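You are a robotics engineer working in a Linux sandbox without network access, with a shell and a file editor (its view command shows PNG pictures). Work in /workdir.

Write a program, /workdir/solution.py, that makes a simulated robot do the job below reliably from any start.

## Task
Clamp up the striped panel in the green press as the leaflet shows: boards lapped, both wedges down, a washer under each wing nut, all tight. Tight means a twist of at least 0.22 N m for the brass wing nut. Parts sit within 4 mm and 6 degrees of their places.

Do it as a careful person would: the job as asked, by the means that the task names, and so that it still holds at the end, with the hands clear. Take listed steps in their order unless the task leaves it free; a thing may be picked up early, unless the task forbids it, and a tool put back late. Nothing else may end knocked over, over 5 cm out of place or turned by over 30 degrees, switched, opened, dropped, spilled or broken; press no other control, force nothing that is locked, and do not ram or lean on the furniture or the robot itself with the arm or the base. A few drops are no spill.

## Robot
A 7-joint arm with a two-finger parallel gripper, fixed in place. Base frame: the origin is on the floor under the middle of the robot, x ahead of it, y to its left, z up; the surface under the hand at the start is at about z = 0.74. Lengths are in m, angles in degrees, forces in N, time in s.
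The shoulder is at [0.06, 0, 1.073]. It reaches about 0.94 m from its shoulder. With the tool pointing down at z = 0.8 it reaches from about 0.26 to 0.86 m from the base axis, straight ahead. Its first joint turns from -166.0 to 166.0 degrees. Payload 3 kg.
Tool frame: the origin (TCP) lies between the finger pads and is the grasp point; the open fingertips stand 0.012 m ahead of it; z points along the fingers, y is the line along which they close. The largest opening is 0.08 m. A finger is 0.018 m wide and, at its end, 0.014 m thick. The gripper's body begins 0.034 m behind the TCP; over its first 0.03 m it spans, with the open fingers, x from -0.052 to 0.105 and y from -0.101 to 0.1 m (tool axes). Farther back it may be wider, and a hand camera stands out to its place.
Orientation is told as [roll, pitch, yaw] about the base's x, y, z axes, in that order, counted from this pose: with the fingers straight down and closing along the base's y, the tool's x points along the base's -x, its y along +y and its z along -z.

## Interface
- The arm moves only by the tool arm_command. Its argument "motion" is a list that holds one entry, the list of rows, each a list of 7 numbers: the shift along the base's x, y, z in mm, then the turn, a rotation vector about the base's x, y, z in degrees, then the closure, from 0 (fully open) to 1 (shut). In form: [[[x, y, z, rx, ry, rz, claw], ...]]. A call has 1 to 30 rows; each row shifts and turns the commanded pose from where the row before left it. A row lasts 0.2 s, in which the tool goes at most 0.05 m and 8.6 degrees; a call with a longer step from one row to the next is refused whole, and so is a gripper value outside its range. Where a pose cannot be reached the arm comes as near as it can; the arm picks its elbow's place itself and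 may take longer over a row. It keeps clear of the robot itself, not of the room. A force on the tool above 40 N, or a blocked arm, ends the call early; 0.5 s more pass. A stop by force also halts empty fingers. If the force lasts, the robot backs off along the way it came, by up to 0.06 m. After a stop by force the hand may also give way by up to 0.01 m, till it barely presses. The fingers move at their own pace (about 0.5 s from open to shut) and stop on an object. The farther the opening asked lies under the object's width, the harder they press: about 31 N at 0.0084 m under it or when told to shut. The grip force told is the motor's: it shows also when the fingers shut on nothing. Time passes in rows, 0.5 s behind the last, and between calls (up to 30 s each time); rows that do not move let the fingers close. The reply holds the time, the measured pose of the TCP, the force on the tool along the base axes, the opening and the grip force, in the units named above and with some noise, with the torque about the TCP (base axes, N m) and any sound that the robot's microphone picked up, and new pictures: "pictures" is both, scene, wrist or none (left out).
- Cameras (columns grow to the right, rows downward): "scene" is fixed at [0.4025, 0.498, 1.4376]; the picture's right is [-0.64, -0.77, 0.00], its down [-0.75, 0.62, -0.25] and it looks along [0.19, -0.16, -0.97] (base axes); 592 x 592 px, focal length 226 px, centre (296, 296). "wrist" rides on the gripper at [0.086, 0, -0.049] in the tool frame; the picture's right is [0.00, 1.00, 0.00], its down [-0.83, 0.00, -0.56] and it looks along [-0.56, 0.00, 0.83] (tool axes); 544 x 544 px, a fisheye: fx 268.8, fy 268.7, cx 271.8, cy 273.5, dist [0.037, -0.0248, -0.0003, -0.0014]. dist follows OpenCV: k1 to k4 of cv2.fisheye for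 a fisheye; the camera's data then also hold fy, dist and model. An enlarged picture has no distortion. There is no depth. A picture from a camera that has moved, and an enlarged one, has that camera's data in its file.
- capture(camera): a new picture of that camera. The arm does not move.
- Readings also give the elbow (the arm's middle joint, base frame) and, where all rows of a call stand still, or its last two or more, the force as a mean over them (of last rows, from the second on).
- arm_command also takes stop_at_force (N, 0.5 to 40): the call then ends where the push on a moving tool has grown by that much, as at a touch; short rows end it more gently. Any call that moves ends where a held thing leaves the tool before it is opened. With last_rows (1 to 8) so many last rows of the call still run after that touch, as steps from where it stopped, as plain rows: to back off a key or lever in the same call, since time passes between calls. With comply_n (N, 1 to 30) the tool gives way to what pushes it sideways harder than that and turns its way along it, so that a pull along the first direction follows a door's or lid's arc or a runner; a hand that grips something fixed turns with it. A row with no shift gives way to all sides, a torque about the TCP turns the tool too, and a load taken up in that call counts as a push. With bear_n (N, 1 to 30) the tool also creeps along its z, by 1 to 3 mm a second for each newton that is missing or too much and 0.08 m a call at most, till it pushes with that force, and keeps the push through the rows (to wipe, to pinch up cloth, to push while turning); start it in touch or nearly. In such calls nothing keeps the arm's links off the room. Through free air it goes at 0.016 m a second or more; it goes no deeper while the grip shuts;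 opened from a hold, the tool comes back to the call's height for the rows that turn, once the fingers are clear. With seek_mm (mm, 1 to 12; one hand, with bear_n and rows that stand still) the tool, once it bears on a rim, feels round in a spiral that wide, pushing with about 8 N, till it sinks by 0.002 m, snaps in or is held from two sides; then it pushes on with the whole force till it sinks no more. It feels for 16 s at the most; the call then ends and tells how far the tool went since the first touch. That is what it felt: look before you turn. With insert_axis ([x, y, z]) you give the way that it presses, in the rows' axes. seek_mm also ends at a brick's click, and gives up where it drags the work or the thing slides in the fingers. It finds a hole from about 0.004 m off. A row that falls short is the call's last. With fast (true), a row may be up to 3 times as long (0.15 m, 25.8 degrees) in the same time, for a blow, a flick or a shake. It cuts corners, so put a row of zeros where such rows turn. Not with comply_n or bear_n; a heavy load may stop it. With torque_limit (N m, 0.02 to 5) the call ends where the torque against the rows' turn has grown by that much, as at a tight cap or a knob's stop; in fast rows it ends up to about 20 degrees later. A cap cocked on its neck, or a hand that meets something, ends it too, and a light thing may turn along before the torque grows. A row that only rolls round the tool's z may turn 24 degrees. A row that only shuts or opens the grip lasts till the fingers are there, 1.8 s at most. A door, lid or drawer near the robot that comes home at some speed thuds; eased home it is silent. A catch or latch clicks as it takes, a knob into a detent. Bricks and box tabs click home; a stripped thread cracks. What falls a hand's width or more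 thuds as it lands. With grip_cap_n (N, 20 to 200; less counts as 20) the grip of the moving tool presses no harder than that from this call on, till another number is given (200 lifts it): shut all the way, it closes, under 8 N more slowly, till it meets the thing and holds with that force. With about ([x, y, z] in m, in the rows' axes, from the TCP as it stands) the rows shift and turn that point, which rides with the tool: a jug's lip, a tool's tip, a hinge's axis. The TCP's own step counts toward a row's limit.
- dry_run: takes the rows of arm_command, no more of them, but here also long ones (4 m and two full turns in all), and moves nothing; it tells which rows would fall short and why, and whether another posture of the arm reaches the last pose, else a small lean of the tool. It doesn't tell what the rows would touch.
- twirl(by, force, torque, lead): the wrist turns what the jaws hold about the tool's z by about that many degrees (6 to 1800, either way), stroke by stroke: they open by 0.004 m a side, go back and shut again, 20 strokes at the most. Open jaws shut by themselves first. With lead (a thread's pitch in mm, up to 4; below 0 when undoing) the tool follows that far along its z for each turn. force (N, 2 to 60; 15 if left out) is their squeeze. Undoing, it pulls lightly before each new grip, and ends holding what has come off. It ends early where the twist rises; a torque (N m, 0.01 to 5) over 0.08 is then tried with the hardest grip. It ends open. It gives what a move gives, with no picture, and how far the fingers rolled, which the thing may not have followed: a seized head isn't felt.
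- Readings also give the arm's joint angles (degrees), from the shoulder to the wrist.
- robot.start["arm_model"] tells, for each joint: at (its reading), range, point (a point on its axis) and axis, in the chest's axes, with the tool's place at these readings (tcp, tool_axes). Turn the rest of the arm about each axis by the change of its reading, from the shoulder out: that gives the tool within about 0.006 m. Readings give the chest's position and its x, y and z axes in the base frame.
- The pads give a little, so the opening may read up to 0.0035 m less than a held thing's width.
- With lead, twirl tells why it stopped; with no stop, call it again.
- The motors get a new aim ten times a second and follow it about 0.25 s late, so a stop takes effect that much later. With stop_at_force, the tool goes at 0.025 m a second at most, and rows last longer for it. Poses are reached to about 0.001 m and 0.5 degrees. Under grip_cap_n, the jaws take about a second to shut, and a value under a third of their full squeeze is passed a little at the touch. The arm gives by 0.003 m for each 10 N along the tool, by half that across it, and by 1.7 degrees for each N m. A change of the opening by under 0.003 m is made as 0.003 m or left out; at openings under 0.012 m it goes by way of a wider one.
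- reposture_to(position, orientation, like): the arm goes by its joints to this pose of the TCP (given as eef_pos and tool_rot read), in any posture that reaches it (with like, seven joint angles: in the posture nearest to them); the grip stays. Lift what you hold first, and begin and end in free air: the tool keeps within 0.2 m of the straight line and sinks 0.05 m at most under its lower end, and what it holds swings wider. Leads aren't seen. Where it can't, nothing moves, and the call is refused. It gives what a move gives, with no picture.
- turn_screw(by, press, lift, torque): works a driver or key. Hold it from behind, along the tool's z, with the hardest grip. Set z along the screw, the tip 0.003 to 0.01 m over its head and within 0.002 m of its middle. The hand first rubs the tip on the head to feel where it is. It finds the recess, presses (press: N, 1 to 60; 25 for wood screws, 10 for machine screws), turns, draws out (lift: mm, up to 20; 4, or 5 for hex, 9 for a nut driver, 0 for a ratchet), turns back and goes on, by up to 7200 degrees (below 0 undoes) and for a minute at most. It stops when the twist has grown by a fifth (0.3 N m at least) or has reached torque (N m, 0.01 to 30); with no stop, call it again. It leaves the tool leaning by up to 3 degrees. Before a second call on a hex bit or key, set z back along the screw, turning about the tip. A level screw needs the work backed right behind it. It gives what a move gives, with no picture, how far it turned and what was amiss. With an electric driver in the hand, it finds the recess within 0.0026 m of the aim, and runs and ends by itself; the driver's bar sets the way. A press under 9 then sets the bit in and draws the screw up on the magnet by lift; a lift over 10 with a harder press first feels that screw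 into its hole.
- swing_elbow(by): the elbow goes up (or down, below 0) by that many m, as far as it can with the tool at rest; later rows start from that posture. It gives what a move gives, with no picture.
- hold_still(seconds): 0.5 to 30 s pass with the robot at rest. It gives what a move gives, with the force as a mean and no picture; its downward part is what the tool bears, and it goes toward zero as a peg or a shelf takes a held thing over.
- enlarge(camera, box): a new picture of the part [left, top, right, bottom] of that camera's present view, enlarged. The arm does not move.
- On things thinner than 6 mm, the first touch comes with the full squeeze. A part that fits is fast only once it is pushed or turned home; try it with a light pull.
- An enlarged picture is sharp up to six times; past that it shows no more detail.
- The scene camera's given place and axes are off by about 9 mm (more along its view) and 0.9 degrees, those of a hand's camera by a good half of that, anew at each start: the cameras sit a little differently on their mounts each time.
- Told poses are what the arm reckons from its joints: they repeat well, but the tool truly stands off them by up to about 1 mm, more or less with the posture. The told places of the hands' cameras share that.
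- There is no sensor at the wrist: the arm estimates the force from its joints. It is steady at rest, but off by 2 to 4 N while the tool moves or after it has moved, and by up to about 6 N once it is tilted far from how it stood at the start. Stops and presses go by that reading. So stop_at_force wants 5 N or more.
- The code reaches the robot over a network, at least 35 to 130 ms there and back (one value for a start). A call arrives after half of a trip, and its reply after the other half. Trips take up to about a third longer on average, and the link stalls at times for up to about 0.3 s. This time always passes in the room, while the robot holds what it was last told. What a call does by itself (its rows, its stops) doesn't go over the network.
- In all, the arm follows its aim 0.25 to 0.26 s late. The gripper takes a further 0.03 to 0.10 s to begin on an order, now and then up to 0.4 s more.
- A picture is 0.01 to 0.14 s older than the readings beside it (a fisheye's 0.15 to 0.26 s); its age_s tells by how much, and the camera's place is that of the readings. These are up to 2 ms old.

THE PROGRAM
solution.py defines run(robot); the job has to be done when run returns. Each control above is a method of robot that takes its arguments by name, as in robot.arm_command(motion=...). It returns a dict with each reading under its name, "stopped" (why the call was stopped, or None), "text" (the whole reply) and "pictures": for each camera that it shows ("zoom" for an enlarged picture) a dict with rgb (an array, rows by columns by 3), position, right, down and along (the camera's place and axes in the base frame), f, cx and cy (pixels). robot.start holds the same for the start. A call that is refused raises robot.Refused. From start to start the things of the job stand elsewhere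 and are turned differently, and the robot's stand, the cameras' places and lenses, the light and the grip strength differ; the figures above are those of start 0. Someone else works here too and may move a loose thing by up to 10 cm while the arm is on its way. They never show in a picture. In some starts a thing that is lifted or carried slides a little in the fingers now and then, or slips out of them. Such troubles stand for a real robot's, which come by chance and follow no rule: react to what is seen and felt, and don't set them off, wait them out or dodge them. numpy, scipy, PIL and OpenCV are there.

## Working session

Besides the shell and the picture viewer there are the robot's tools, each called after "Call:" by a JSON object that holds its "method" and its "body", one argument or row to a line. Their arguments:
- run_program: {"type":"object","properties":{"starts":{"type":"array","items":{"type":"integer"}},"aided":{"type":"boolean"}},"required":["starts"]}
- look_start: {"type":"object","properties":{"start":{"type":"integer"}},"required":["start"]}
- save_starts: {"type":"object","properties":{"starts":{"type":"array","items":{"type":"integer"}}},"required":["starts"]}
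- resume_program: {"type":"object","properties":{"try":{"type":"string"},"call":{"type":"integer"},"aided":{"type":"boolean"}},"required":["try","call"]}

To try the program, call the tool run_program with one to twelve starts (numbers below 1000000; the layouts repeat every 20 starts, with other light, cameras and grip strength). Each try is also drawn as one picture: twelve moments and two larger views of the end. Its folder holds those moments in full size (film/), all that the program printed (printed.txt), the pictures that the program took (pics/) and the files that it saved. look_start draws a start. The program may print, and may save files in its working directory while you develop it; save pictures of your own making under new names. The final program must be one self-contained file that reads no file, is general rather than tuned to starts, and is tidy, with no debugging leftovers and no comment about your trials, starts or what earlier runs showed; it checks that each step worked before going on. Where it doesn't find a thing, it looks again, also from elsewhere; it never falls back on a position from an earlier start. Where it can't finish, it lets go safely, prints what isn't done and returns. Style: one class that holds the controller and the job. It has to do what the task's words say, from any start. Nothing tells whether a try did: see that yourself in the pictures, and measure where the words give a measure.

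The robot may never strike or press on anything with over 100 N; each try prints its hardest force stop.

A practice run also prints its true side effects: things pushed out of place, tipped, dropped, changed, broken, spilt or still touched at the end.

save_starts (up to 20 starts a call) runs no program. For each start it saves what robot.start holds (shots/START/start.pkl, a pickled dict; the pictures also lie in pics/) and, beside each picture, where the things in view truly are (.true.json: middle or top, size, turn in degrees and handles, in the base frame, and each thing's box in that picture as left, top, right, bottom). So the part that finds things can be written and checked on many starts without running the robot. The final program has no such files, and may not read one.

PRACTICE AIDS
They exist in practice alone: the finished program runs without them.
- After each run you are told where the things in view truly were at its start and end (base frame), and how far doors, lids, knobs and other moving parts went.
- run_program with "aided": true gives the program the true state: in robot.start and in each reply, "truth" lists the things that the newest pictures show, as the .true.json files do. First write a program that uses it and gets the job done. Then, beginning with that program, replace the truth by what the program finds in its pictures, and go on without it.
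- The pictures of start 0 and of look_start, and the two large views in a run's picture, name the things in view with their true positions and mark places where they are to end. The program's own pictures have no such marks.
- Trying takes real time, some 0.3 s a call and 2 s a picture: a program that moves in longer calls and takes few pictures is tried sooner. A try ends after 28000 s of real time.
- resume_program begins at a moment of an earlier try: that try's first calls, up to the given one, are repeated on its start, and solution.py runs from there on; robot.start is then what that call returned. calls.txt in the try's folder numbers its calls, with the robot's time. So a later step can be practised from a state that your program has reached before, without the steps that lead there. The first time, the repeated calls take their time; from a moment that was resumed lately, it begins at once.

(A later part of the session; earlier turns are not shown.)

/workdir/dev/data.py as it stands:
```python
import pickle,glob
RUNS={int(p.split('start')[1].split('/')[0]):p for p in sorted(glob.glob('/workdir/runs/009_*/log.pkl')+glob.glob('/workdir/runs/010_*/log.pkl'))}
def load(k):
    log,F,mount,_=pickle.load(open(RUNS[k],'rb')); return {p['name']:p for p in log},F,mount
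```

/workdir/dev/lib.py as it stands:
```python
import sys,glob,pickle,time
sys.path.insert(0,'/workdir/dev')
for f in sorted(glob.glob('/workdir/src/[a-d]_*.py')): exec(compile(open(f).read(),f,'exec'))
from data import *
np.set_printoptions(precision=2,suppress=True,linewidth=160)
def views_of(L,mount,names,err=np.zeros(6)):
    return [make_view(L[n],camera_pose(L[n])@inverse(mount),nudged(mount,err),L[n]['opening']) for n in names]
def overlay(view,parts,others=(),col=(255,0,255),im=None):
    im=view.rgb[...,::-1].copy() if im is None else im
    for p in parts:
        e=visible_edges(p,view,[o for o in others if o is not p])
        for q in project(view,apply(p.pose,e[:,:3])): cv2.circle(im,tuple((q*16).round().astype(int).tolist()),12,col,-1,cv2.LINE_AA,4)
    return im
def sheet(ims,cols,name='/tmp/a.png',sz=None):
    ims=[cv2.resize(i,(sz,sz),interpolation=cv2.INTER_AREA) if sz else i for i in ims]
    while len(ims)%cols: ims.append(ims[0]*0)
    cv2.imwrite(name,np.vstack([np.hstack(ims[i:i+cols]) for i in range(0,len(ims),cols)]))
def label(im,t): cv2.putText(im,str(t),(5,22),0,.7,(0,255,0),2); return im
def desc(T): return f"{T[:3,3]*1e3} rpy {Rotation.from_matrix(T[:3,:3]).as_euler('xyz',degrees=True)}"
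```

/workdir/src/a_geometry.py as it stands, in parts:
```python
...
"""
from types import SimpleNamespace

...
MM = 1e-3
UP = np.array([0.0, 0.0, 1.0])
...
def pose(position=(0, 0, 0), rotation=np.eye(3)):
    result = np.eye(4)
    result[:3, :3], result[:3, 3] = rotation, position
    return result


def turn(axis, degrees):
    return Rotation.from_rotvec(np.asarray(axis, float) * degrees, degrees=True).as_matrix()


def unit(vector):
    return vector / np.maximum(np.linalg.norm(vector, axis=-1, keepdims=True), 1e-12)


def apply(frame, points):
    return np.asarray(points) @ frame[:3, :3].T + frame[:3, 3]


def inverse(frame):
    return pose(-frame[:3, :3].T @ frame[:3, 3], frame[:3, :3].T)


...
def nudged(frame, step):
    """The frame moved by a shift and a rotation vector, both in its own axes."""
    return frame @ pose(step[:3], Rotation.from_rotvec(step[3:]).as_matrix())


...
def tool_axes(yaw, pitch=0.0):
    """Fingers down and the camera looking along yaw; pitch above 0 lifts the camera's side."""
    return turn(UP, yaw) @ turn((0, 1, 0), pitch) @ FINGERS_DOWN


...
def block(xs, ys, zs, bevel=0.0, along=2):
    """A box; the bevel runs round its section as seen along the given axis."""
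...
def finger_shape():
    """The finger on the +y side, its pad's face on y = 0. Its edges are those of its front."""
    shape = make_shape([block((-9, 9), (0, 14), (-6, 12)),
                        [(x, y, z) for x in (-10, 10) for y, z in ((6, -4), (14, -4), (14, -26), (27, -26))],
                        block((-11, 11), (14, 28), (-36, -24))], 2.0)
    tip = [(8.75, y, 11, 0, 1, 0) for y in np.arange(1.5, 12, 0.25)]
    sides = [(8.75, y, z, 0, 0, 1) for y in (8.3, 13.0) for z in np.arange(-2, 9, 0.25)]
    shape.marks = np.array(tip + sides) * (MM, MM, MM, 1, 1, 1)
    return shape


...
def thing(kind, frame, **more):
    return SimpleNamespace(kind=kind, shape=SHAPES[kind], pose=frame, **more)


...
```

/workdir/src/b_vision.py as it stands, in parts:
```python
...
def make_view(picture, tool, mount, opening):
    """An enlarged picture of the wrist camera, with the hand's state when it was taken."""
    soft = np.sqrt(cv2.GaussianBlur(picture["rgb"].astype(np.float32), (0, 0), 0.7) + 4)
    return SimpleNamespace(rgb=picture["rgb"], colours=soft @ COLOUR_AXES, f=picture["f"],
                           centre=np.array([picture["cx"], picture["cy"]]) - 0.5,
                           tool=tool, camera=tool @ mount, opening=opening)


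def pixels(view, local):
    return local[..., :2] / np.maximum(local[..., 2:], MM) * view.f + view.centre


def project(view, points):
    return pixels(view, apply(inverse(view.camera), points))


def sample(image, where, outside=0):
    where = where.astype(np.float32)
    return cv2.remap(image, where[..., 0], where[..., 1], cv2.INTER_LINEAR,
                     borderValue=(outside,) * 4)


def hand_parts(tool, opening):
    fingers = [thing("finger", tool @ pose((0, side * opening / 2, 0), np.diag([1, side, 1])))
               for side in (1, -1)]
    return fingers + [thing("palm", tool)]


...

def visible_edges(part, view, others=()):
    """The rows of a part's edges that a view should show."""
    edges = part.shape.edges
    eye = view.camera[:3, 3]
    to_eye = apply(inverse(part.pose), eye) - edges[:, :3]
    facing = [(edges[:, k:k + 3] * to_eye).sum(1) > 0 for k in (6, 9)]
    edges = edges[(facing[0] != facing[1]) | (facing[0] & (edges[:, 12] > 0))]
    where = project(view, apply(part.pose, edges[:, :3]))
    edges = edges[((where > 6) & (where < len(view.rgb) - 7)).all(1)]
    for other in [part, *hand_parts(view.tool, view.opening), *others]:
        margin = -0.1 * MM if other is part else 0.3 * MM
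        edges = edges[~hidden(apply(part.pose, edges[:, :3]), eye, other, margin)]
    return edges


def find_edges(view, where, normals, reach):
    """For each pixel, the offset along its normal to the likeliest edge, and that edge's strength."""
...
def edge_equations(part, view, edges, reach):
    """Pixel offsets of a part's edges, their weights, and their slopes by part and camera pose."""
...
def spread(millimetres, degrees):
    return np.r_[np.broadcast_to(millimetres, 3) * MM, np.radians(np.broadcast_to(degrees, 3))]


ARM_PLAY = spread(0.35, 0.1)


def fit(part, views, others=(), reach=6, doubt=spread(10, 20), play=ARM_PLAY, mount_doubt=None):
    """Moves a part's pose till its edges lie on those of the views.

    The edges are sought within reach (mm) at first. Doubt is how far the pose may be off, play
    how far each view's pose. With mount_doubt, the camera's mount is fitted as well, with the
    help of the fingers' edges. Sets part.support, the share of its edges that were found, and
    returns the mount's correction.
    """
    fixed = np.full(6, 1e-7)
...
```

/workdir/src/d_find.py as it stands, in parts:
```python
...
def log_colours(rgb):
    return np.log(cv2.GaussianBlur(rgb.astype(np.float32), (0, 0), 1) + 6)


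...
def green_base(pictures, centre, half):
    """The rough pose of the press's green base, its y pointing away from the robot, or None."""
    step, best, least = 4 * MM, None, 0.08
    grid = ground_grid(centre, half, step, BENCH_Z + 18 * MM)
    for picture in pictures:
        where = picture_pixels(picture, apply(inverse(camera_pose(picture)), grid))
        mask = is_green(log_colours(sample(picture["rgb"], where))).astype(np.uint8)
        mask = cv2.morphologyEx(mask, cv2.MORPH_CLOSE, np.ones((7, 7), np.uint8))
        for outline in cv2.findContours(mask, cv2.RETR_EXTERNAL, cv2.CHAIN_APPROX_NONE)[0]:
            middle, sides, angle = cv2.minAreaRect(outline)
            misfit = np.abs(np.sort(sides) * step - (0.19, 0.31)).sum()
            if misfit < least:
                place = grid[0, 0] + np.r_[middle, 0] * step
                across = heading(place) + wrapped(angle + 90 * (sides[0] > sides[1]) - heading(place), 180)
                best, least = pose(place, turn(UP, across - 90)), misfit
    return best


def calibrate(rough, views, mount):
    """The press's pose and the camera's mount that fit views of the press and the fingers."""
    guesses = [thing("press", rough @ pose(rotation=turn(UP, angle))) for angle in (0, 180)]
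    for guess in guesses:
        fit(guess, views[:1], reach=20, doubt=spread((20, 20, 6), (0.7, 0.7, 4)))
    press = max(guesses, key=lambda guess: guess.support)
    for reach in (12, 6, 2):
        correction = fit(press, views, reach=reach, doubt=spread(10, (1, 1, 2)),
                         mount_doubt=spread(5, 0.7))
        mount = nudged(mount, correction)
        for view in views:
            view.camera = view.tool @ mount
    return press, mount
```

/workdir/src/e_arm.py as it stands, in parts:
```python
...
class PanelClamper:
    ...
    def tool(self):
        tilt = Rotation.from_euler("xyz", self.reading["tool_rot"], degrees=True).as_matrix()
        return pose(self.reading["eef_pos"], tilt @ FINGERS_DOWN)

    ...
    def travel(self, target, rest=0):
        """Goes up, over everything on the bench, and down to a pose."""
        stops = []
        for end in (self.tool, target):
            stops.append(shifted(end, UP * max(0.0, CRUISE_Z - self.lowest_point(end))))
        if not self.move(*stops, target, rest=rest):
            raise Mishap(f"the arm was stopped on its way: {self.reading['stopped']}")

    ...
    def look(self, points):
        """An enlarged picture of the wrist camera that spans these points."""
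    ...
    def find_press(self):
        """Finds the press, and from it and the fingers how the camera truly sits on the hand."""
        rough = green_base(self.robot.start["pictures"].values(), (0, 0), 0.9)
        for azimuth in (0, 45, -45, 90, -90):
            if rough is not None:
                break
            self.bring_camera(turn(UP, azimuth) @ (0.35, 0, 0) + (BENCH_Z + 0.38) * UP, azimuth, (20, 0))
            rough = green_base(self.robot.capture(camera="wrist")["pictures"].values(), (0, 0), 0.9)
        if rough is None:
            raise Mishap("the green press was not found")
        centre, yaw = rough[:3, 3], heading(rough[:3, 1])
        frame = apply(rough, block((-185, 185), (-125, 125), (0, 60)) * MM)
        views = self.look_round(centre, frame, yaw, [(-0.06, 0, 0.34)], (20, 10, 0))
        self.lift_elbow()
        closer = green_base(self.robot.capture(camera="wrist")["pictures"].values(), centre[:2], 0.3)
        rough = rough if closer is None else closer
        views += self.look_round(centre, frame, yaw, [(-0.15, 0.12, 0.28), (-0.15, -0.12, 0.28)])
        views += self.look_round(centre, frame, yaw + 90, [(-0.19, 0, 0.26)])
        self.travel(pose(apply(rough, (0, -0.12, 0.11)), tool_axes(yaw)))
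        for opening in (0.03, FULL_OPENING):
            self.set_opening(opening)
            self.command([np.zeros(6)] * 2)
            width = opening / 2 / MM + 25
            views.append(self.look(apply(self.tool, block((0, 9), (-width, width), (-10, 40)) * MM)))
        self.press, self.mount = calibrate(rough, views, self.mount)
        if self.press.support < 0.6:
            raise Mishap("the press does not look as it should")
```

Call:
{"method": "run_program", "body": {
  "starts": [11,14,18,19,5,12]
}}

```text
start 11: the program ran to its end; ended at 19 s after 16 calls; force stops 0; side effects: none; picture: runs/013_start11/film.png
truly, at the start (base frame, m): walnut edge board middle [0.444, 0.538, 0.755], turned -87.0 degrees; pale lapped board middle [0.436, 0.729, 0.755], turned -87.0 degrees; walnut lapped board middle [0.25, 0.631, 0.755], turned 6.0 degrees; pale lapped board middle [0.441, 0.602, 0.755], turned -87.0 degrees; walnut lapped board middle [0.438, 0.666, 0.755], turned -87.0 degrees; pale edge board middle [0.31, 0.664, 0.755], turned 3.0 degrees; beech wedge middle [0.402, 0.471, 0.766], turned 168.0 degrees; beech wedge middle [0.331, 0.551, 0.774], turned -92.0 degrees; oak caul middle [0.45, 0.076, 0.756], turned 5.0 degrees; thick washer middle [0.488, -0.128, 0.758], turned -85.0 degrees; oak caul middle [0.455, 0.028, 0.756], turned 5.0 degrees; thick washer middle [0.527, -0.124, 0.758], turned -85.0 degrees; oak caul middle [0.459, -0.02, 0.756], turned 5.0 degrees; thick washer middle [0.567, -0.121, 0.758], turned -85.0 degrees; oak caul middle [0.463, -0.067, 0.756], turned 5.0 degrees; thick washer middle [0.606, -0.117, 0.758], turned -85.0 degrees
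truly, at the end (base frame, m): walnut edge board middle [0.444, 0.538, 0.755], turned -87.0 degrees; pale lapped board middle [0.436, 0.729, 0.755], turned -87.0 degrees; walnut lapped board middle [0.25, 0.631, 0.755], turned 6.0 degrees; pale lapped board middle [0.441, 0.602, 0.755], turned -87.0 degrees; walnut lapped board middle [0.438, 0.666, 0.755], turned -87.0 degrees; pale edge board middle [0.31, 0.664, 0.755], turned 3.0 degrees; beech wedge middle [0.402, 0.471, 0.766], turned 168.0 degrees; beech wedge middle [0.331, 0.551, 0.774], turned -92.0 degrees; oak caul middle [0.45, 0.076, 0.756], turned 5.0 degrees; thick washer middle [0.488, -0.128, 0.758], turned -85.0 degrees; oak caul middle [0.455, 0.028, 0.756], turned 5.0 degrees; thick washer middle [0.527, -0.124, 0.758], turned -85.0 degrees; oak caul middle [0.459, -0.02, 0.756], turned 5.0 degrees; thick washer middle [0.567, -0.121, 0.758], turned -85.0 degrees; oak caul middle [0.463, -0.067, 0.756], turned 5.0 degrees; thick washer middle [0.606, -0.117, 0.758], turned -85.0 degrees
[433.95 280.64 759.71] rpy [ -0.01  -0.04 -81.62] 0.7977213675608673

start 14: the program ran to its end; ended at 19 s after 16 calls; force stops 0; side effects: none; picture: runs/013_start14/film.png
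truly, at the start (base frame, m): walnut edge board middle [0.499, 0.424, 0.755], turned -82.0 degrees; pale lapped board middle [0.473, 0.614, 0.755], turned -82.0 degrees; walnut lapped board middle [0.285, 0.529, 0.755], turned 8.0 degrees; pale lapped board middle [0.49, 0.487, 0.755], turned -82.0 degrees; walnut lapped board middle [0.482, 0.551, 0.755], turned -82.0 degrees; pale edge board middle [0.354, 0.538, 0.755], turned 8.0 degrees; beech wedge middle [0.329, 0.406, 0.774], turned 130.0 degrees; beech wedge middle [0.279, 0.415, 0.774], turned -168.0 degrees; oak caul middle [0.486, 0.0, 0.756], turned 8.0 degrees; thick washer middle [0.536, -0.201, 0.758], turned -82.0 degrees; oak caul middle [0.493, -0.047, 0.756], turned 8.0 degrees; thick washer middle [0.575, -0.195, 0.758], turned -82.0 degrees; oak caul middle [0.5, -0.095, 0.756], turned 8.0 degrees; thick washer middle [0.614, -0.189, 0.758], turned -82.0 degrees; oak caul middle [0.507, -0.142, 0.756], turned 8.0 degrees; thick washer middle [0.653, -0.184, 0.758], turned -82.0 degrees
truly, at the end (base frame, m): walnut edge board middle [0.499, 0.424, 0.755], turned -82.0 degrees; pale lapped board middle [0.473, 0.614, 0.755], turned -82.0 degrees; walnut lapped board middle [0.285, 0.529, 0.755], turned 8.0 degrees; pale lapped board middle [0.49, 0.487, 0.755], turned -82.0 degrees; walnut lapped board middle [0.482, 0.551, 0.755], turned -82.0 degrees; pale edge board middle [0.354, 0.538, 0.755], turned 8.0 degrees; beech wedge middle [0.329, 0.406, 0.774], turned 130.0 degrees; beech wedge middle [0.279, 0.415, 0.774], turned -168.0 degrees; oak caul middle [0.486, 0.0, 0.756], turned 8.0 degrees; thick washer middle [0.536, -0.201, 0.758], turned -82.0 degrees; oak caul middle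 [0.493, -0.047, 0.756], turned 8.0 degrees; thick washer middle [0.575, -0.195, 0.758], turned -82.0 degrees; oak caul middle [0.5, -0.095, 0.756], turned 8.0 degrees; thick washer middle [0.614, -0.189, 0.758], turned -82.0 degrees; oak caul middle [0.507, -0.142, 0.756], turned 8.0 degrees; thick washer middle [0.653, -0.184, 0.758], turned -82.0 degrees
[463.3 199.4 761. ] rpy [  0.02   0.01 -81.62] 0.8143428813222339

start 18: the program ran to its end; ended at 19 s after 16 calls; force stops 0; side effects: none; picture: runs/013_start18/film.png
truly, at the start (base frame, m): walnut edge board middle [0.25, 0.633, 0.755], turned -45.0 degrees; pale lapped board middle [0.115, 0.769, 0.755], turned -45.0 degrees; walnut lapped board middle [-0.044, 0.652, 0.755], turned 58.0 degrees; pale lapped board middle [0.205, 0.678, 0.755], turned -45.0 degrees; walnut lapped board middle [0.16, 0.724, 0.755], turned -45.0 degrees; pale edge board middle [0.066, 0.637, 0.755], turned 45.0 degrees; beech wedge middle [0.07, 0.45, 0.766], turned 124.0 degrees; beech wedge middle [0.04, 0.507, 0.774], turned 97.0 degrees; oak caul middle [0.442, 0.262, 0.748], turned 28.0 degrees; thick washer middle [0.612, 0.074, 0.758], turned -57.0 degrees; oak caul middle [0.509, 0.194, 0.756], turned 33.0 degrees; thick washer middle [0.645, 0.095, 0.758], turned -57.0 degrees; oak caul middle [0.535, 0.154, 0.756], turned 33.0 degrees; thick washer middle [0.678, 0.117, 0.758], turned -57.0 degrees; oak caul middle [0.561, 0.114, 0.756], turned 33.0 degrees; thick washer middle [0.711, 0.139, 0.758], turned -57.0 degrees
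truly, at the end (base frame, m): walnut edge board middle [0.25, 0.633, 0.755], turned -45.0 degrees; pale lapped board middle [0.115, 0.769, 0.755], turned -45.0 degrees; walnut lapped board middle [-0.044, 0.652, 0.755], turned 58.0 degrees; pale lapped board middle [0.205, 0.678, 0.755], turned -45.0 degrees; walnut lapped board middle [0.16, 0.724, 0.755], turned -45.0 degrees; pale edge board middle [0.066, 0.637, 0.755], turned 45.0 degrees; beech wedge middle [0.07, 0.45, 0.766], turned 124.0 degrees; beech wedge middle [0.04, 0.507, 0.774], turned 97.0 degrees; oak caul middle [0.442, 0.262, 0.748], turned 28.0 degrees; thick washer middle [0.612, 0.074, 0.758], turned -57.0 degrees; oak caul middle [0.509, 0.194, 0.756], turned 33.0 degrees; thick washer middle [0.645, 0.095, 0.758], turned -57.0 degrees; oak caul middle [0.535, 0.154, 0.756], turned 33.0 degrees; thick washer middle [0.678, 0.117, 0.758], turned -57.0 degrees; oak caul middle [0.561, 0.114, 0.756], turned 33.0 degrees; thick washer middle [0.711, 0.139, 0.758], turned -57.0 degrees
[338.51 413.87 760.75] rpy [  0.01  -0.03 -49.84] 0.8653337099734696

start 19: the program ran to its end; ended at 18 s after 16 calls; force stops 0; side effects: none; picture: runs/013_start19/film.png
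truly, at the start (base frame, m): walnut edge board middle [0.458, 0.429, 0.755], turned -77.0 degrees; pale lapped board middle [0.415, 0.616, 0.755], turned -77.0 degrees; walnut lapped board middle [0.236, 0.513, 0.755], turned 13.0 degrees; pale lapped board middle [0.492, 0.509, 0.755], turned -74.0 degrees; walnut lapped board middle [0.429, 0.554, 0.755], turned -77.0 degrees; pale edge board middle [0.304, 0.528, 0.755], turned 13.0 degrees; beech wedge middle [0.334, 0.341, 0.755], turned 34.0 degrees; beech wedge middle [0.411, 0.361, 0.766], turned 27.0 degrees; oak caul middle [0.441, -0.04, 0.756], turned 5.0 degrees; thick washer middle [0.479, -0.244, 0.758], turned -85.0 degrees; oak caul middle [0.445, -0.088, 0.756], turned 5.0 degrees; thick washer middle [0.518, -0.241, 0.758], turned -85.0 degrees; oak caul middle [0.449, -0.136, 0.756], turned 5.0 degrees; thick washer middle [0.557, -0.237, 0.758], turned -85.0 degrees; oak caul middle [0.453, -0.184, 0.756], turned 5.0 degrees; thick washer middle [0.597, -0.234, 0.758], turned -85.0 degrees
truly, at the end (base frame, m): walnut edge board middle [0.458, 0.429, 0.755], turned -77.0 degrees; pale lapped board middle [0.415, 0.616, 0.755], turned -77.0 degrees; walnut lapped board middle [0.236, 0.513, 0.755], turned 13.0 degrees; pale lapped board middle [0.492, 0.509, 0.755], turned -74.0 degrees; walnut lapped board middle [0.429, 0.554, 0.755], turned -77.0 degrees; pale edge board middle [0.304, 0.528, 0.755], turned 13.0 degrees; beech wedge middle [0.334, 0.341, 0.755], turned 34.0 degrees; beech wedge middle [0.411, 0.361, 0.766], turned 27.0 degrees; oak caul middle [0.441, -0.04, 0.756], turned 5.0 degrees; thick washer middle [0.479, -0.244, 0.758], turned -85.0 degrees; oak caul middle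 [0.445, -0.088, 0.756], turned 5.0 degrees; thick washer middle [0.518, -0.241, 0.758], turned -85.0 degrees; oak caul middle [0.449, -0.136, 0.756], turned 5.0 degrees; thick washer middle [0.557, -0.237, 0.758], turned -85.0 degrees; oak caul middle [0.453, -0.184, 0.756], turned 5.0 degrees; thick washer middle [0.597, -0.234, 0.758], turned -85.0 degrees
[419.02 165.6  760.27] rpy [ -0.11  -0.04 -83.63] 0.8659454703460986

start 5: the program ran to its end; ended at 20 s after 16 calls; force stops 0; side effects: none; picture: runs/013_start5/film.png
truly, at the start (base frame, m): walnut edge board middle [0.56, 0.465, 0.755], turned -87.0 degrees; pale lapped board middle [0.55, 0.657, 0.755], turned -87.0 degrees; walnut lapped board middle [0.301, 0.561, 0.75], turned 3.0 degrees; pale lapped board middle [0.557, 0.529, 0.755], turned -87.0 degrees; walnut lapped board middle [0.553, 0.593, 0.755], turned -87.0 degrees; pale edge board middle [0.419, 0.564, 0.755], turned -9.0 degrees; beech wedge middle [0.446, 0.433, 0.774], turned -27.0 degrees; beech wedge middle [0.347, 0.436, 0.774], turned -154.0 degrees; oak caul middle [0.456, -0.003, 0.756], turned 1.0 degrees; thick washer middle [0.478, -0.208, 0.758], turned -89.0 degrees; oak caul middle [0.456, -0.051, 0.756], turned 1.0 degrees; thick washer middle [0.517, -0.208, 0.758], turned -89.0 degrees; oak caul middle [0.457, -0.099, 0.756], turned 1.0 degrees; thick washer middle [0.557, -0.208, 0.758], turned -89.0 degrees; oak caul middle [0.457, -0.147, 0.756], turned 1.0 degrees; thick washer middle [0.596, -0.207, 0.758], turned -89.0 degrees
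truly, at the end (base frame, m): walnut edge board middle [0.56, 0.465, 0.755], turned -87.0 degrees; pale lapped board middle [0.55, 0.657, 0.755], turned -87.0 degrees; walnut lapped board middle [0.301, 0.561, 0.75], turned 3.0 degrees; pale lapped board middle [0.557, 0.529, 0.755], turned -87.0 degrees; walnut lapped board middle [0.553, 0.593, 0.755], turned -87.0 degrees; pale edge board middle [0.419, 0.564, 0.755], turned -9.0 degrees; beech wedge middle [0.446, 0.433, 0.774], turned -27.0 degrees; beech wedge middle [0.347, 0.436, 0.774], turned -154.0 degrees; oak caul middle [0.456, -0.003, 0.756], turned 1.0 degrees; thick washer middle [0.478, -0.208, 0.758], turned -89.0 degrees; oak caul middle [0.456, -0.051, 0.756], turned 1.0 degrees; thick washer middle [0.517, -0.208, 0.758], turned -89.0 degrees; oak caul middle [0.457, -0.099, 0.756], turned 1.0 degrees; thick washer middle [0.557, -0.208, 0.758], turned -89.0 degrees; oak caul middle [0.457, -0.147, 0.756], turned 1.0 degrees; thick washer middle [0.596, -0.207, 0.758], turned -89.0 degrees
[482.27 218.76 760.7 ] rpy [  0.04  -0.01 -91.59] 0.8749520333909884

start 12: the program ran to its end; ended at 20 s after 16 calls; force stops 0; side effects: none; picture: runs/013_start12/film.png
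truly, at the start (base frame, m): walnut edge board middle [0.415, 0.607, 0.755], turned -57.0 degrees; pale lapped board middle [0.352, 0.796, 0.755], turned -65.0 degrees; walnut lapped board middle [0.157, 0.597, 0.755], turned -179.0 degrees; pale lapped board middle [0.38, 0.661, 0.755], turned -57.0 degrees; walnut lapped board middle [0.345, 0.715, 0.755], turned -57.0 degrees; pale edge board middle [0.235, 0.648, 0.755], turned 33.0 degrees; beech wedge middle [0.305, 0.541, 0.774], turned -57.0 degrees; beech wedge middle [0.253, 0.417, 0.751], turned -145.0 degrees; oak caul middle [0.594, 0.194, 0.756], turned 33.0 degrees; thick washer middle [0.723, 0.033, 0.758], turned -57.0 degrees; oak caul middle [0.62, 0.154, 0.756], turned 33.0 degrees; thick washer middle [0.756, 0.054, 0.758], turned -57.0 degrees; oak caul middle [0.646, 0.114, 0.756], turned 33.0 degrees; thick washer middle [0.789, 0.076, 0.758], turned -57.0 degrees; oak caul middle [0.673, 0.074, 0.756], turned 33.0 degrees; thick washer middle [0.822, 0.097, 0.758], turned -57.0 degrees
truly, at the end (base frame, m): walnut edge board middle [0.415, 0.607, 0.755], turned -57.0 degrees; pale lapped board middle [0.352, 0.796, 0.755], turned -65.0 degrees; walnut lapped board middle [0.157, 0.597, 0.755], turned -179.0 degrees; pale lapped board middle [0.38, 0.661, 0.755], turned -57.0 degrees; walnut lapped board middle [0.345, 0.715, 0.755], turned -57.0 degrees; pale edge board middle [0.235, 0.648, 0.755], turned 33.0 degrees; beech wedge middle [0.305, 0.541, 0.774], turned -57.0 degrees; beech wedge middle [0.253, 0.417, 0.751], turned -145.0 degrees; oak caul middle [0.594, 0.194, 0.756], turned 33.0 degrees; thick washer middle [0.723, 0.033, 0.758], turned -57.0 degrees; oak caul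 middle [0.62, 0.154, 0.756], turned 33.0 degrees; thick washer middle [0.756, 0.054, 0.758], turned -57.0 degrees; oak caul middle [0.646, 0.114, 0.756], turned 33.0 degrees; thick washer middle [0.789, 0.076, 0.758], turned -57.0 degrees; oak caul middle [0.673, 0.074, 0.756], turned 33.0 degrees; thick washer middle [0.822, 0.097, 0.758], turned -57.0 degrees
[481.53 387.33 758.33] rpy [  0.24  -0.14 -56.75] 0.75612164512668
```

```bash
cd /workdir && cat >> dev/lib.py <<'E'
import json
KIND={'oak caul':'caul','thick washer':'washer','beech wedge':'wedge','walnut edge board':'first board','pale edge board':'last board','pale lapped board':'lapped board','walnut lapped board':'lapped board'}
def truth(k):
    out=[]
    for t in json.load(open(f'/workdir/shots/{k%20}/pics/000_scene.true.json'))['things']:
        if t['name'] in KIND: out.append(thing(KIND[t['name']],pose(t['centre'],turn(UP,t['yaw'])),name=t['name'],tilt=t['tilt']))
    return out
def loadlog(run):
    D=pickle.load(open(f'/workdir/runs/{run}/log.pkl','rb')); V=[]
    for v in D['views']:
        w=make_view(dict(rgb=cv2.imdecode(v.jpg,1),f=v.f,cx=v.centre[0]+.5,cy=v.centre[1]+.5),v.tool,inverse(v.tool)@v.camera,v.opening); w.tag=v.tag; V.append(w)
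    D['views']=V; return D
E
cat > /tmp/t4.py <<'E'
exec(open('/workdir/dev/lib.py').read())
res=pickle.load(open('/tmp/cal.pkl','rb'))
for k in (0,1,3,4,6,7,9,16):
    L,F,m=load(k); V=views_of(L,m,['C0','C1','C2'],res[k][1]); T=[t for t in truth(k) if t.kind in('caul',)]; out=[]
    for t in T:
        p0=t.pose.copy(); fit(t,V,T and [o for o in T if o is not t],reach=5); out.append((t.pose[:3,3]-p0[:3,3])*1e3)
    print(k,round(res[k][0][2,3]*1e3,1),np.mean(out,0),np.array(out)[:,2],round(t.support,2))
E
python3 /tmp/t4.py
```

```text
0 760.3 [-0.69  0.01  0.62] [0.39 0.71 0.69 0.68] 0.94
1 759.7 [-0.12  0.06  0.43] [0.05 0.55 0.44 0.67] 0.86
3 760.8 [-0.34 -0.22  1.85] [1.79 1.58 1.95 2.07] 0.88
4 760.8 [ 0.36 -0.17  1.24] [1.23 1.32 1.13 1.28] 0.89
6 760.5 [0.16 0.6  1.17] [1.22 1.22 1.13 1.11] 0.89
7 760.6 [ 0.33 -0.27  0.54] [0.39 0.61 0.47 0.69] 0.93
9 760.7 [-0.15  0.43  0.86] [1.   0.94 0.67 0.82] 0.89
16 759.0 [ 0.57  0.01 -0.87] [-1.2  -0.99 -0.88 -0.39] 0.94
```

```bash
cd /workdir && cat > /tmp/t5.py <<'E'
exec(open('/workdir/dev/lib.py').read())
from scipy.optimize import least_squares
res=pickle.load(open('/tmp/cal.pkl','rb')); sets=[]
for k in RUNS:
    if k not in(5,12): L,F,m=load(k); sets.append((k,views_of(L,m,['F0','F0.5'],res[k][1]),res[k][0][2,3]))
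for k in(11,14,18,19,5,12): D=loadlog(f'013_start{k}'); sets.append((k,D['views'][-2:],D['press'][2,3]))
def marks(q):
    x,zt,zw,y2,y3,s2,s3=q
    tip=[(x,y,zt,0,1,0) for y in np.arange(1.5,7,.25)]+[(x,y,zw,0,1,0) for y in np.arange(9.3,12,.25)]
    sides=[(x,y+s*(z-2),z,0,0,1) for y,s in((y2,s2),(y3,s3)) for z in np.arange(-3,7,.25)]
    return np.array(tip+sides)*(MM,MM,MM,1,1,1)
out=[]
for k,V,zp in sets:
    q=np.array([9,9.2,9.3,8.3,13,0,0.]); 
    dz=np.array([0,0,zp-.7595]); dy=0
    for reach in(8,4,2,2):
        obs=[]
        for v in V:
            for f in hand_parts(v.tool@pose(dz*-1+[0,dy*MM,0]),v.opening)[:2]:
                E=marks(q); rel=inverse(v.camera)@f.pose; u=pixels(v,apply(rel,E[:,:3])); t=unit(pixels(v,apply(rel,E[:,:3]+E[:,3:]*MM))-u); n=t[:,::-1]*(-1,1)
                o,s=find_edges(v,u,n,reach); obs.append((v,f.pose[:3,:3],u+n*o[:,None],n,np.clip(s-.3,0,1),rel))
        def r(x):
            E=marks(q+x[:7]); return np.concatenate([((pixels(v,apply(rel,E[:,:3])+(inverse(v.camera)@v.tool)[:3,1]*x[7]*MM)-u)*n).sum(1)*w for v,_,u,n,w,rel in obs])
        x=least_squares(r,np.zeros(8),loss='cauchy',f_scale=.5).x; e=r(x); q+=x[:7]; dy+=x[7]
    print(k,q,round(dy,2),np.median(abs(e)).round(2),round(zp*1e3,1)); out.append(np.r_[q,dy])
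print(np.median(out,0),np.std(out,0))
E
python3 /tmp/t5.py
```

```text
0 [ 8.25 10.07 10.34  9.5  14.7   0.   -0.01] -0.11 0.18 760.3
1 [ 9.27  9.85 10.06  9.28 14.27  0.   -0.01] 0.07 0.18 759.7
2 [ 8.82 10.23 10.46  9.45 14.52  0.    0.  ] -0.15 0.16 760.6
3 [ 8.99  9.87 10.1   9.31 14.31 -0.   -0.01] -0.28 0.17 760.8
10 [ 8.75 10.01 10.24  9.38 14.36  0.   -0.01] 0.23 0.1 760.1
13 [ 8.92 10.25 10.46  9.31 14.29  0.   -0.01] -0.06 0.14 760.4
15 [ 8.86 10.29 10.49  9.49 14.58 -0.   -0.  ] -0.47 0.26 761.1
16 [ 8.61  9.61  9.75  9.37 14.3   0.   -0.01] 0.2 0.16 759.0
17 [ 8.78  9.92 10.1   9.35 14.36  0.   -0.  ] -0.04 0.16 761.2
4 [ 8.75  9.76  9.93  9.35 14.32  0.   -0.01] 0.07 0.18 760.8
6 [ 8.82  9.63  9.91  9.38 14.42  0.   -0.01] -0.07 0.13 760.5
7 [ 8.93  9.67  9.82  9.37 14.29  0.   -0.  ] -0.33 0.25 760.6
8 [ 8.35 10.47 10.8   9.44 14.58 -0.    0.01] -0.06 0.17 761.0
9 [ 9.   10.03 10.19  9.36 14.34  0.   -0.  ] -0.23 0.19 760.7
11 [13.87  6.24  5.71  6.97 11.92 -0.02 -0.01] -1.36 0.11 759.7
14 [11.01 10.47  8.63  7.68 12.77 -0.01 -0.01] 0.19 0.0 761.0
18 [ 7.65 10.08 10.87  9.22 14.63  0.46 -0.66] 0.29 0.0 760.7
19 [13.28  7.13  6.74  6.98 11.45 -0.03 -0.14] 0.36 0.0 760.3
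5 [ 9.2  11.64 11.82  7.58 12.68 -0.01 -0.01] -0.29 0.1 760.7
12 [ 5.41 13.67 11.58  9.73 13.8  -0.03 -0.01] 0.76 0.0 758.3
[ 8.84 10.02 10.15  9.36 14.31  0.   -0.01 -0.06] [1.76 1.41 1.39 0.85 0.92 0.1  0.14 0.41]
```

```bash
cd /workdir && python3 - <<'E'
s=open('/workdir/src/a_geometry.py').read()
s=s.replace("[(8.75, y, 11, 0, 1, 0) for y in np.arange(1.5, 12, 0.25)]","[(8.8, y, 10.05, 0, 1, 0) for y in np.arange(1.5, 13, 0.25)]")
s=s.replace("[(8.75, y, z, 0, 0, 1) for y in (8.3, 13.0) for z in np.arange(-2, 9, 0.25)]","[(8.8, y, z, 0, 0, 1) for y in (9.36, 14.35) for z in np.arange(-3, 7, 0.25)]")
s=s.replace("block((-9, 9), (0, 14), (-6, 12)),","block((-9, 9), (0, 14.4), (-7.5, 12)),").replace("((6, -4), (14, -4), (14, -26), (27, -26))","((7, -6), (15, -6), (14, -26), (27, -26))")
open('/workdir/src/a_geometry.py','w').write(s)
E
cat > /tmp/t6.py <<'E'
exec(open('/workdir/dev/lib.py').read())
ims=[]
for k in(14,19):
    D=loadlog(f'013_start{k}')
    for v in D['views'][-2:]:
        im=overlay(v,[thing('press',D['press'])])
        for f in hand_parts(v.tool,v.opening)[:2]:
            for q in project(v,apply(f.pose,f.shape.marks[::3,:3])): cv2.circle(im,tuple(q.round().astype(int).tolist()),1,(0,0,255),-1)
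        ims.append(label(im,v.opening))
sheet(ims,4)
E
python3 /tmp/t6.py
```

```text
(no output)
```

View /tmp/a.png

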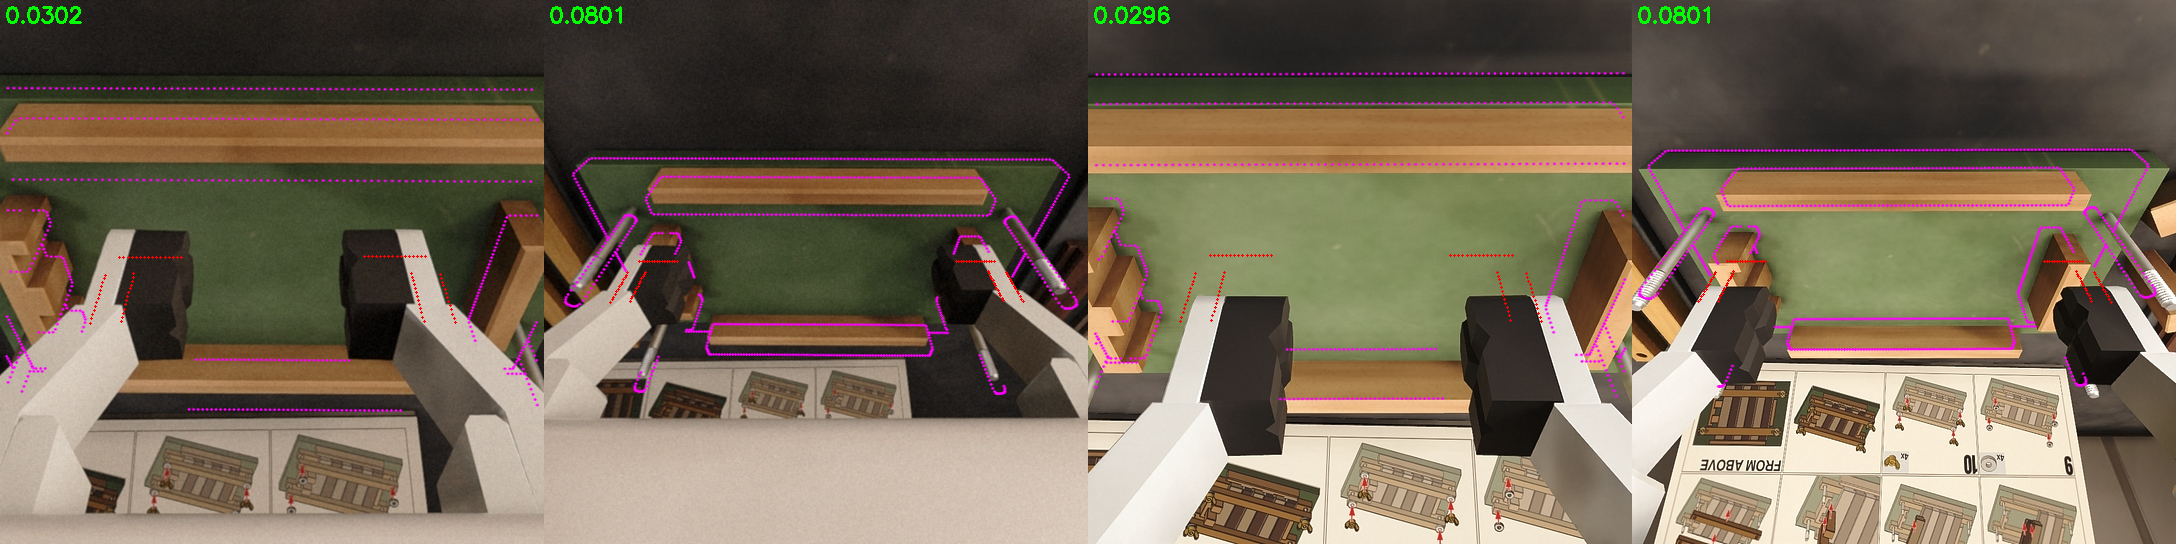

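```bash
cd /workdir && python3 - <<'E'
s=open('/workdir/src/b_vision.py').read()
a=s.index('def fit(')
s=s[:a]+'''def fit(part, views, others=(), reach=6, doubt=spread(10, 20), play=ARM_PLAY, mount_doubt=EXACT,
        with_fingers=False):
    """Moves a part's pose till its edges lie on those of the views.

    The edges are sought within reach (mm) at first. Doubt is how far the pose may be off, play
    how far each view's pose and mount_doubt how far the camera's mount. Sets part.support, the
    share of its edges that were found, and returns the mount's correction.
    """
    limits = np.r_[doubt, mount_doubt, np.tile(play, len(views))]
    state, part.support = np.zeros(len(limits)), 0.0
    for share in (1, 0.7, 0.45, 0.25, 0.12, 0, 0):
        equations, found = [], []
        for index, told in enumerate(views):
            own = slice(12 + 6 * index, 18 + 6 * index)
            distance = max(np.linalg.norm(told.camera[:3, 3] - part.pose[:3, 3]), 0.08)
            width = np.clip(share * reach * MM * told.f / distance, 2, 40)
            for target in [part, *hand_parts(told.tool, told.opening)[:2 * with_fingers]]:
                view = copy(told)
                view.camera = nudged(told.camera, state[6:12] + state[own] * (target is part))
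                edges = (visible_edges(part, view, others) if target is part
                         else in_picture(target, target.shape.marks, view))
                if len(edges) == 0:
                    continue
                offsets, weights, by_part, by_camera = edge_equations(target, view, edges, width)
                rows = np.zeros((len(edges), len(state)))
                rows[:, 6:12] = by_camera
                if target is part:
                    rows[:, :6], rows[:, own] = by_part, by_camera
                    found.append(weights * np.exp(-(offsets / max(1, view.f / 900)) ** 2))
                equations.append((rows, offsets, weights, np.full(len(edges), max(0.5, width / 4))))
        if not found:
            return np.zeros(6)
        rows, offsets, weights, widths = map(np.concatenate, zip(*equations))
        step = np.zeros(len(state))
        for _ in range(4):
            weighted = rows.T * weights / (widths ** 2 + (offsets - rows @ step) ** 2) / 10
            step = np.linalg.solve(weighted @ rows + np.diag(limits ** -2.0),
                                   weighted @ offsets - state / limits ** 2)
        state += step
        part.pose = nudged(part.pose, step[:6])
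    part.support = np.concatenate(found).mean()
    return state[6:12]
'''
s=s.replace("ARM_PLAY = spread(0.35, 0.1)","ARM_PLAY = spread(0.35, 0.1)\nEXACT = np.full(6, 1e-7)")
s=s.replace('''    edges = edges[(facing[0] != facing[1]) | (facing[0] & (edges[:, 12] > 0))]
    where = project(view, apply(part.pose, edges[:, :3]))
    edges = edges[((where > 6) & (where < len(view.rgb) - 7)).all(1)]
''','''    outlined = (facing[0] != facing[1]) | (facing[0] & (edges[:, 12] > 0))
    edges = in_picture(part, edges[outlined], view)
''')
s=s.replace('''def visible_edges(''','''def in_picture(part, edges, view):
    where = project(view, apply(part.pose, edges[:, :3]))
    return edges[((where > 6) & (where < len(view.rgb) - 7)).all(1)]


def visible_edges(''')
s=s.replace('''    return cv2.remap(image, where[..., 0], where[..., 1], cv2.INTER_LINEAR,
                     borderValue=(outside,) * 4)''','''    border = cv2.BORDER_REPLICATE if outside is None else cv2.BORDER_CONSTANT
    return cv2.remap(image, where[..., 0], where[..., 1], cv2.INTER_LINEAR, borderMode=border,
                     borderValue=(outside or 0,) * 4)''').replace("def sample(image, where, outside=0)","def sample(image, where, outside=None)")
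open('/workdir/src/b_vision.py','w').write(s)
s=open('/workdir/src/a_geometry.py').read()
s=s.replace("from types import","from copy import copy\nfrom types import")
open('/workdir/src/a_geometry.py','w').write(s)
s=open('/workdir/src/d_find.py').read()
s=s.replace('sample(picture["rgb"], where)','sample(picture["rgb"], where, 0)')
s=s.replace('''    for reach in (12, 6, 2):
        correction = fit(press, views, reach=reach, doubt=spread(10, (1, 1, 2)),
                         mount_doubt=spread(5, 0.7))''','''    for reach, with_fingers in ((12, False), (4, False), (2, True)):
        correction = fit(press, views, reach=reach, doubt=spread(10, (1, 1, 2)),
                         mount_doubt=spread(5, 0.7), with_fingers=with_fingers)''').replace("BENCH_Z + 18 * MM","BENCH_Z + 20 * MM")
open('/workdir/src/d_find.py','w').write(s)
s=open('/workdir/src/e_arm.py').read()
a=s.index("        self.travel(pose(apply(rough, (0, -0.12"); b=s.index("        self.press, self.mount = calibrate")
s=s[:a]+'''        self.travel(pose(apply(rough, (0, -0.12, 0.11)), tool_axes(yaw)), rest=2)
        views.append(self.look(apply(self.tool, block((0, 9), (-65, 65), (0, 120)) * MM)))
'''+s[b:]
open('/workdir/src/e_arm.py','w').write(s)
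E
cat > /tmp/t7.py <<'E'
exec(open('/workdir/dev/lib.py').read())
res={}; old=pickle.load(open('/tmp/cal.pkl','rb'))
for k in sorted(RUNS):
    L,F,m=load(k); V=views_of(L,m,['P0','P1','P2','P3','F0']); t=time.time()
    r=green_base([L['P0']],F[:2,3],.3); p,mt=calibrate(r,V,m); d=inverse(m)@mt; e=np.r_[d[:3,3],Rotation.from_matrix(d[:3,:3]).as_rotvec()]
    print(k,desc(p.pose),round(p.support,2),(e-old[k][1])*1e3,round(time.time()-t,1)); res[k]=(p.pose,e)
pickle.dump(res,open('/workdir/dev/cal.pkl','wb'))
ims=[]
for k,n in((0,'B0'),(10,'B0'),(13,'B0'),(7,'B0'),(1,'C0'),(10,'C0'),(8,'C0'),(6,'C0')):
    c=log_colours(load(k)[0][n]['rgb']); w=c[...,0]-c[...,2]
    ims.append(cv2.applyColorMap(np.clip(w*255/1.2,0,255).astype(np.uint8),cv2.COLORMAP_TURBO))
sheet(ims,4,sz=450)
E
python3 /tmp/t7.py
```

```text
0 [509.46 243.59 759.31] rpy [ -0.07   0.01 -83.16] 0.85 [ 0.11 -0.79  0.77 -0.75  0.14  0.58] 1.8
1 [448.86 221.45 759.39] rpy [ -0.07   0.01 -85.2 ] 0.87 [-0.08  0.13  0.45  0.25  0.59  0.56] 1.8
2 [467.13  97.07 761.51] rpy [  0.03  -0.06 -86.33] 0.83 [ 0.02  0.77 -0.73  0.85  0.13 -1.37] 1.9
3 [477.57 117.46 761.29] rpy [ -0.12  -0.08 -84.12] 0.87 [ 0.09  0.43 -0.42  0.43  0.29 -1.98] 1.9
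4 [422.35 179.77 761.5 ] rpy [ -0.04   0.03 -86.63] 0.88 [-0.24  0.35 -0.68  0.51  0.86 -0.96] 1.9
5 [482.02 218.67 760.96] rpy [ -0.06  -0.   -91.56] 0.88 [ -0.55  -4.49   2.1  -13.31   0.06  -1.75] 1.9
6 [485.36  75.83 761.45] rpy [ -0.05   0.   -97.2 ] 0.87 [-0.08  0.62 -0.73  0.39  0.53 -1.2 ] 1.9
7 [407.39 252.47 760.72] rpy [ -0.05  -0.04 -77.43] 0.87 [ 0.29  0.14  0.   -0.21  0.35 -0.09] 1.9
8 [214.41 506.86 762.24] rpy [  0.06  -0.01 -37.74] 0.82 [-0.12  0.55 -1.19  0.55  0.67 -1.12] 1.9
9 [489.36 235.67 761.43] rpy [ -0.1   -0.08 -77.53] 0.88 [ 0.12  0.71 -0.66  0.65  0.18 -0.93] 2.2
10 [329.96 428.5  759.55] rpy [  0.05   0.07 -44.08] 0.86 [-0.33 -0.39  0.56 -0.24  1.06  0.3 ] 2.0
12 [482.53 387.05 757.71] rpy [ -0.13   0.13 -56.92] 0.73 [ -0.48 -12.82   7.04 -16.43  20.61 -21.15] 1.8
13 [472.58  78.72 759.84] rpy [  0.02   0.   -89.53] 0.86 [-0.01 -0.29  0.48  0.14  0.36 -0.37] 1.9
15 [282.45 442.21 761.65] rpy [ -0.14  -0.06 -52.21] 0.83 [ 0.39  0.71 -0.47  1.07  0.1  -0.35] 1.9
16 [414.44 264.61 759.07] rpy [  0.03  -0.05 -80.83] 0.89 [-0.33 -0.12 -0.2  -0.02  1.25 -0.18] 1.8
17 [ 421.62 -200.9   759.27] rpy [  -0.22   -0.06 -135.66] 0.78 [-5.66  3.92  4.06  2.16  0.8   1.45] 1.8
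```

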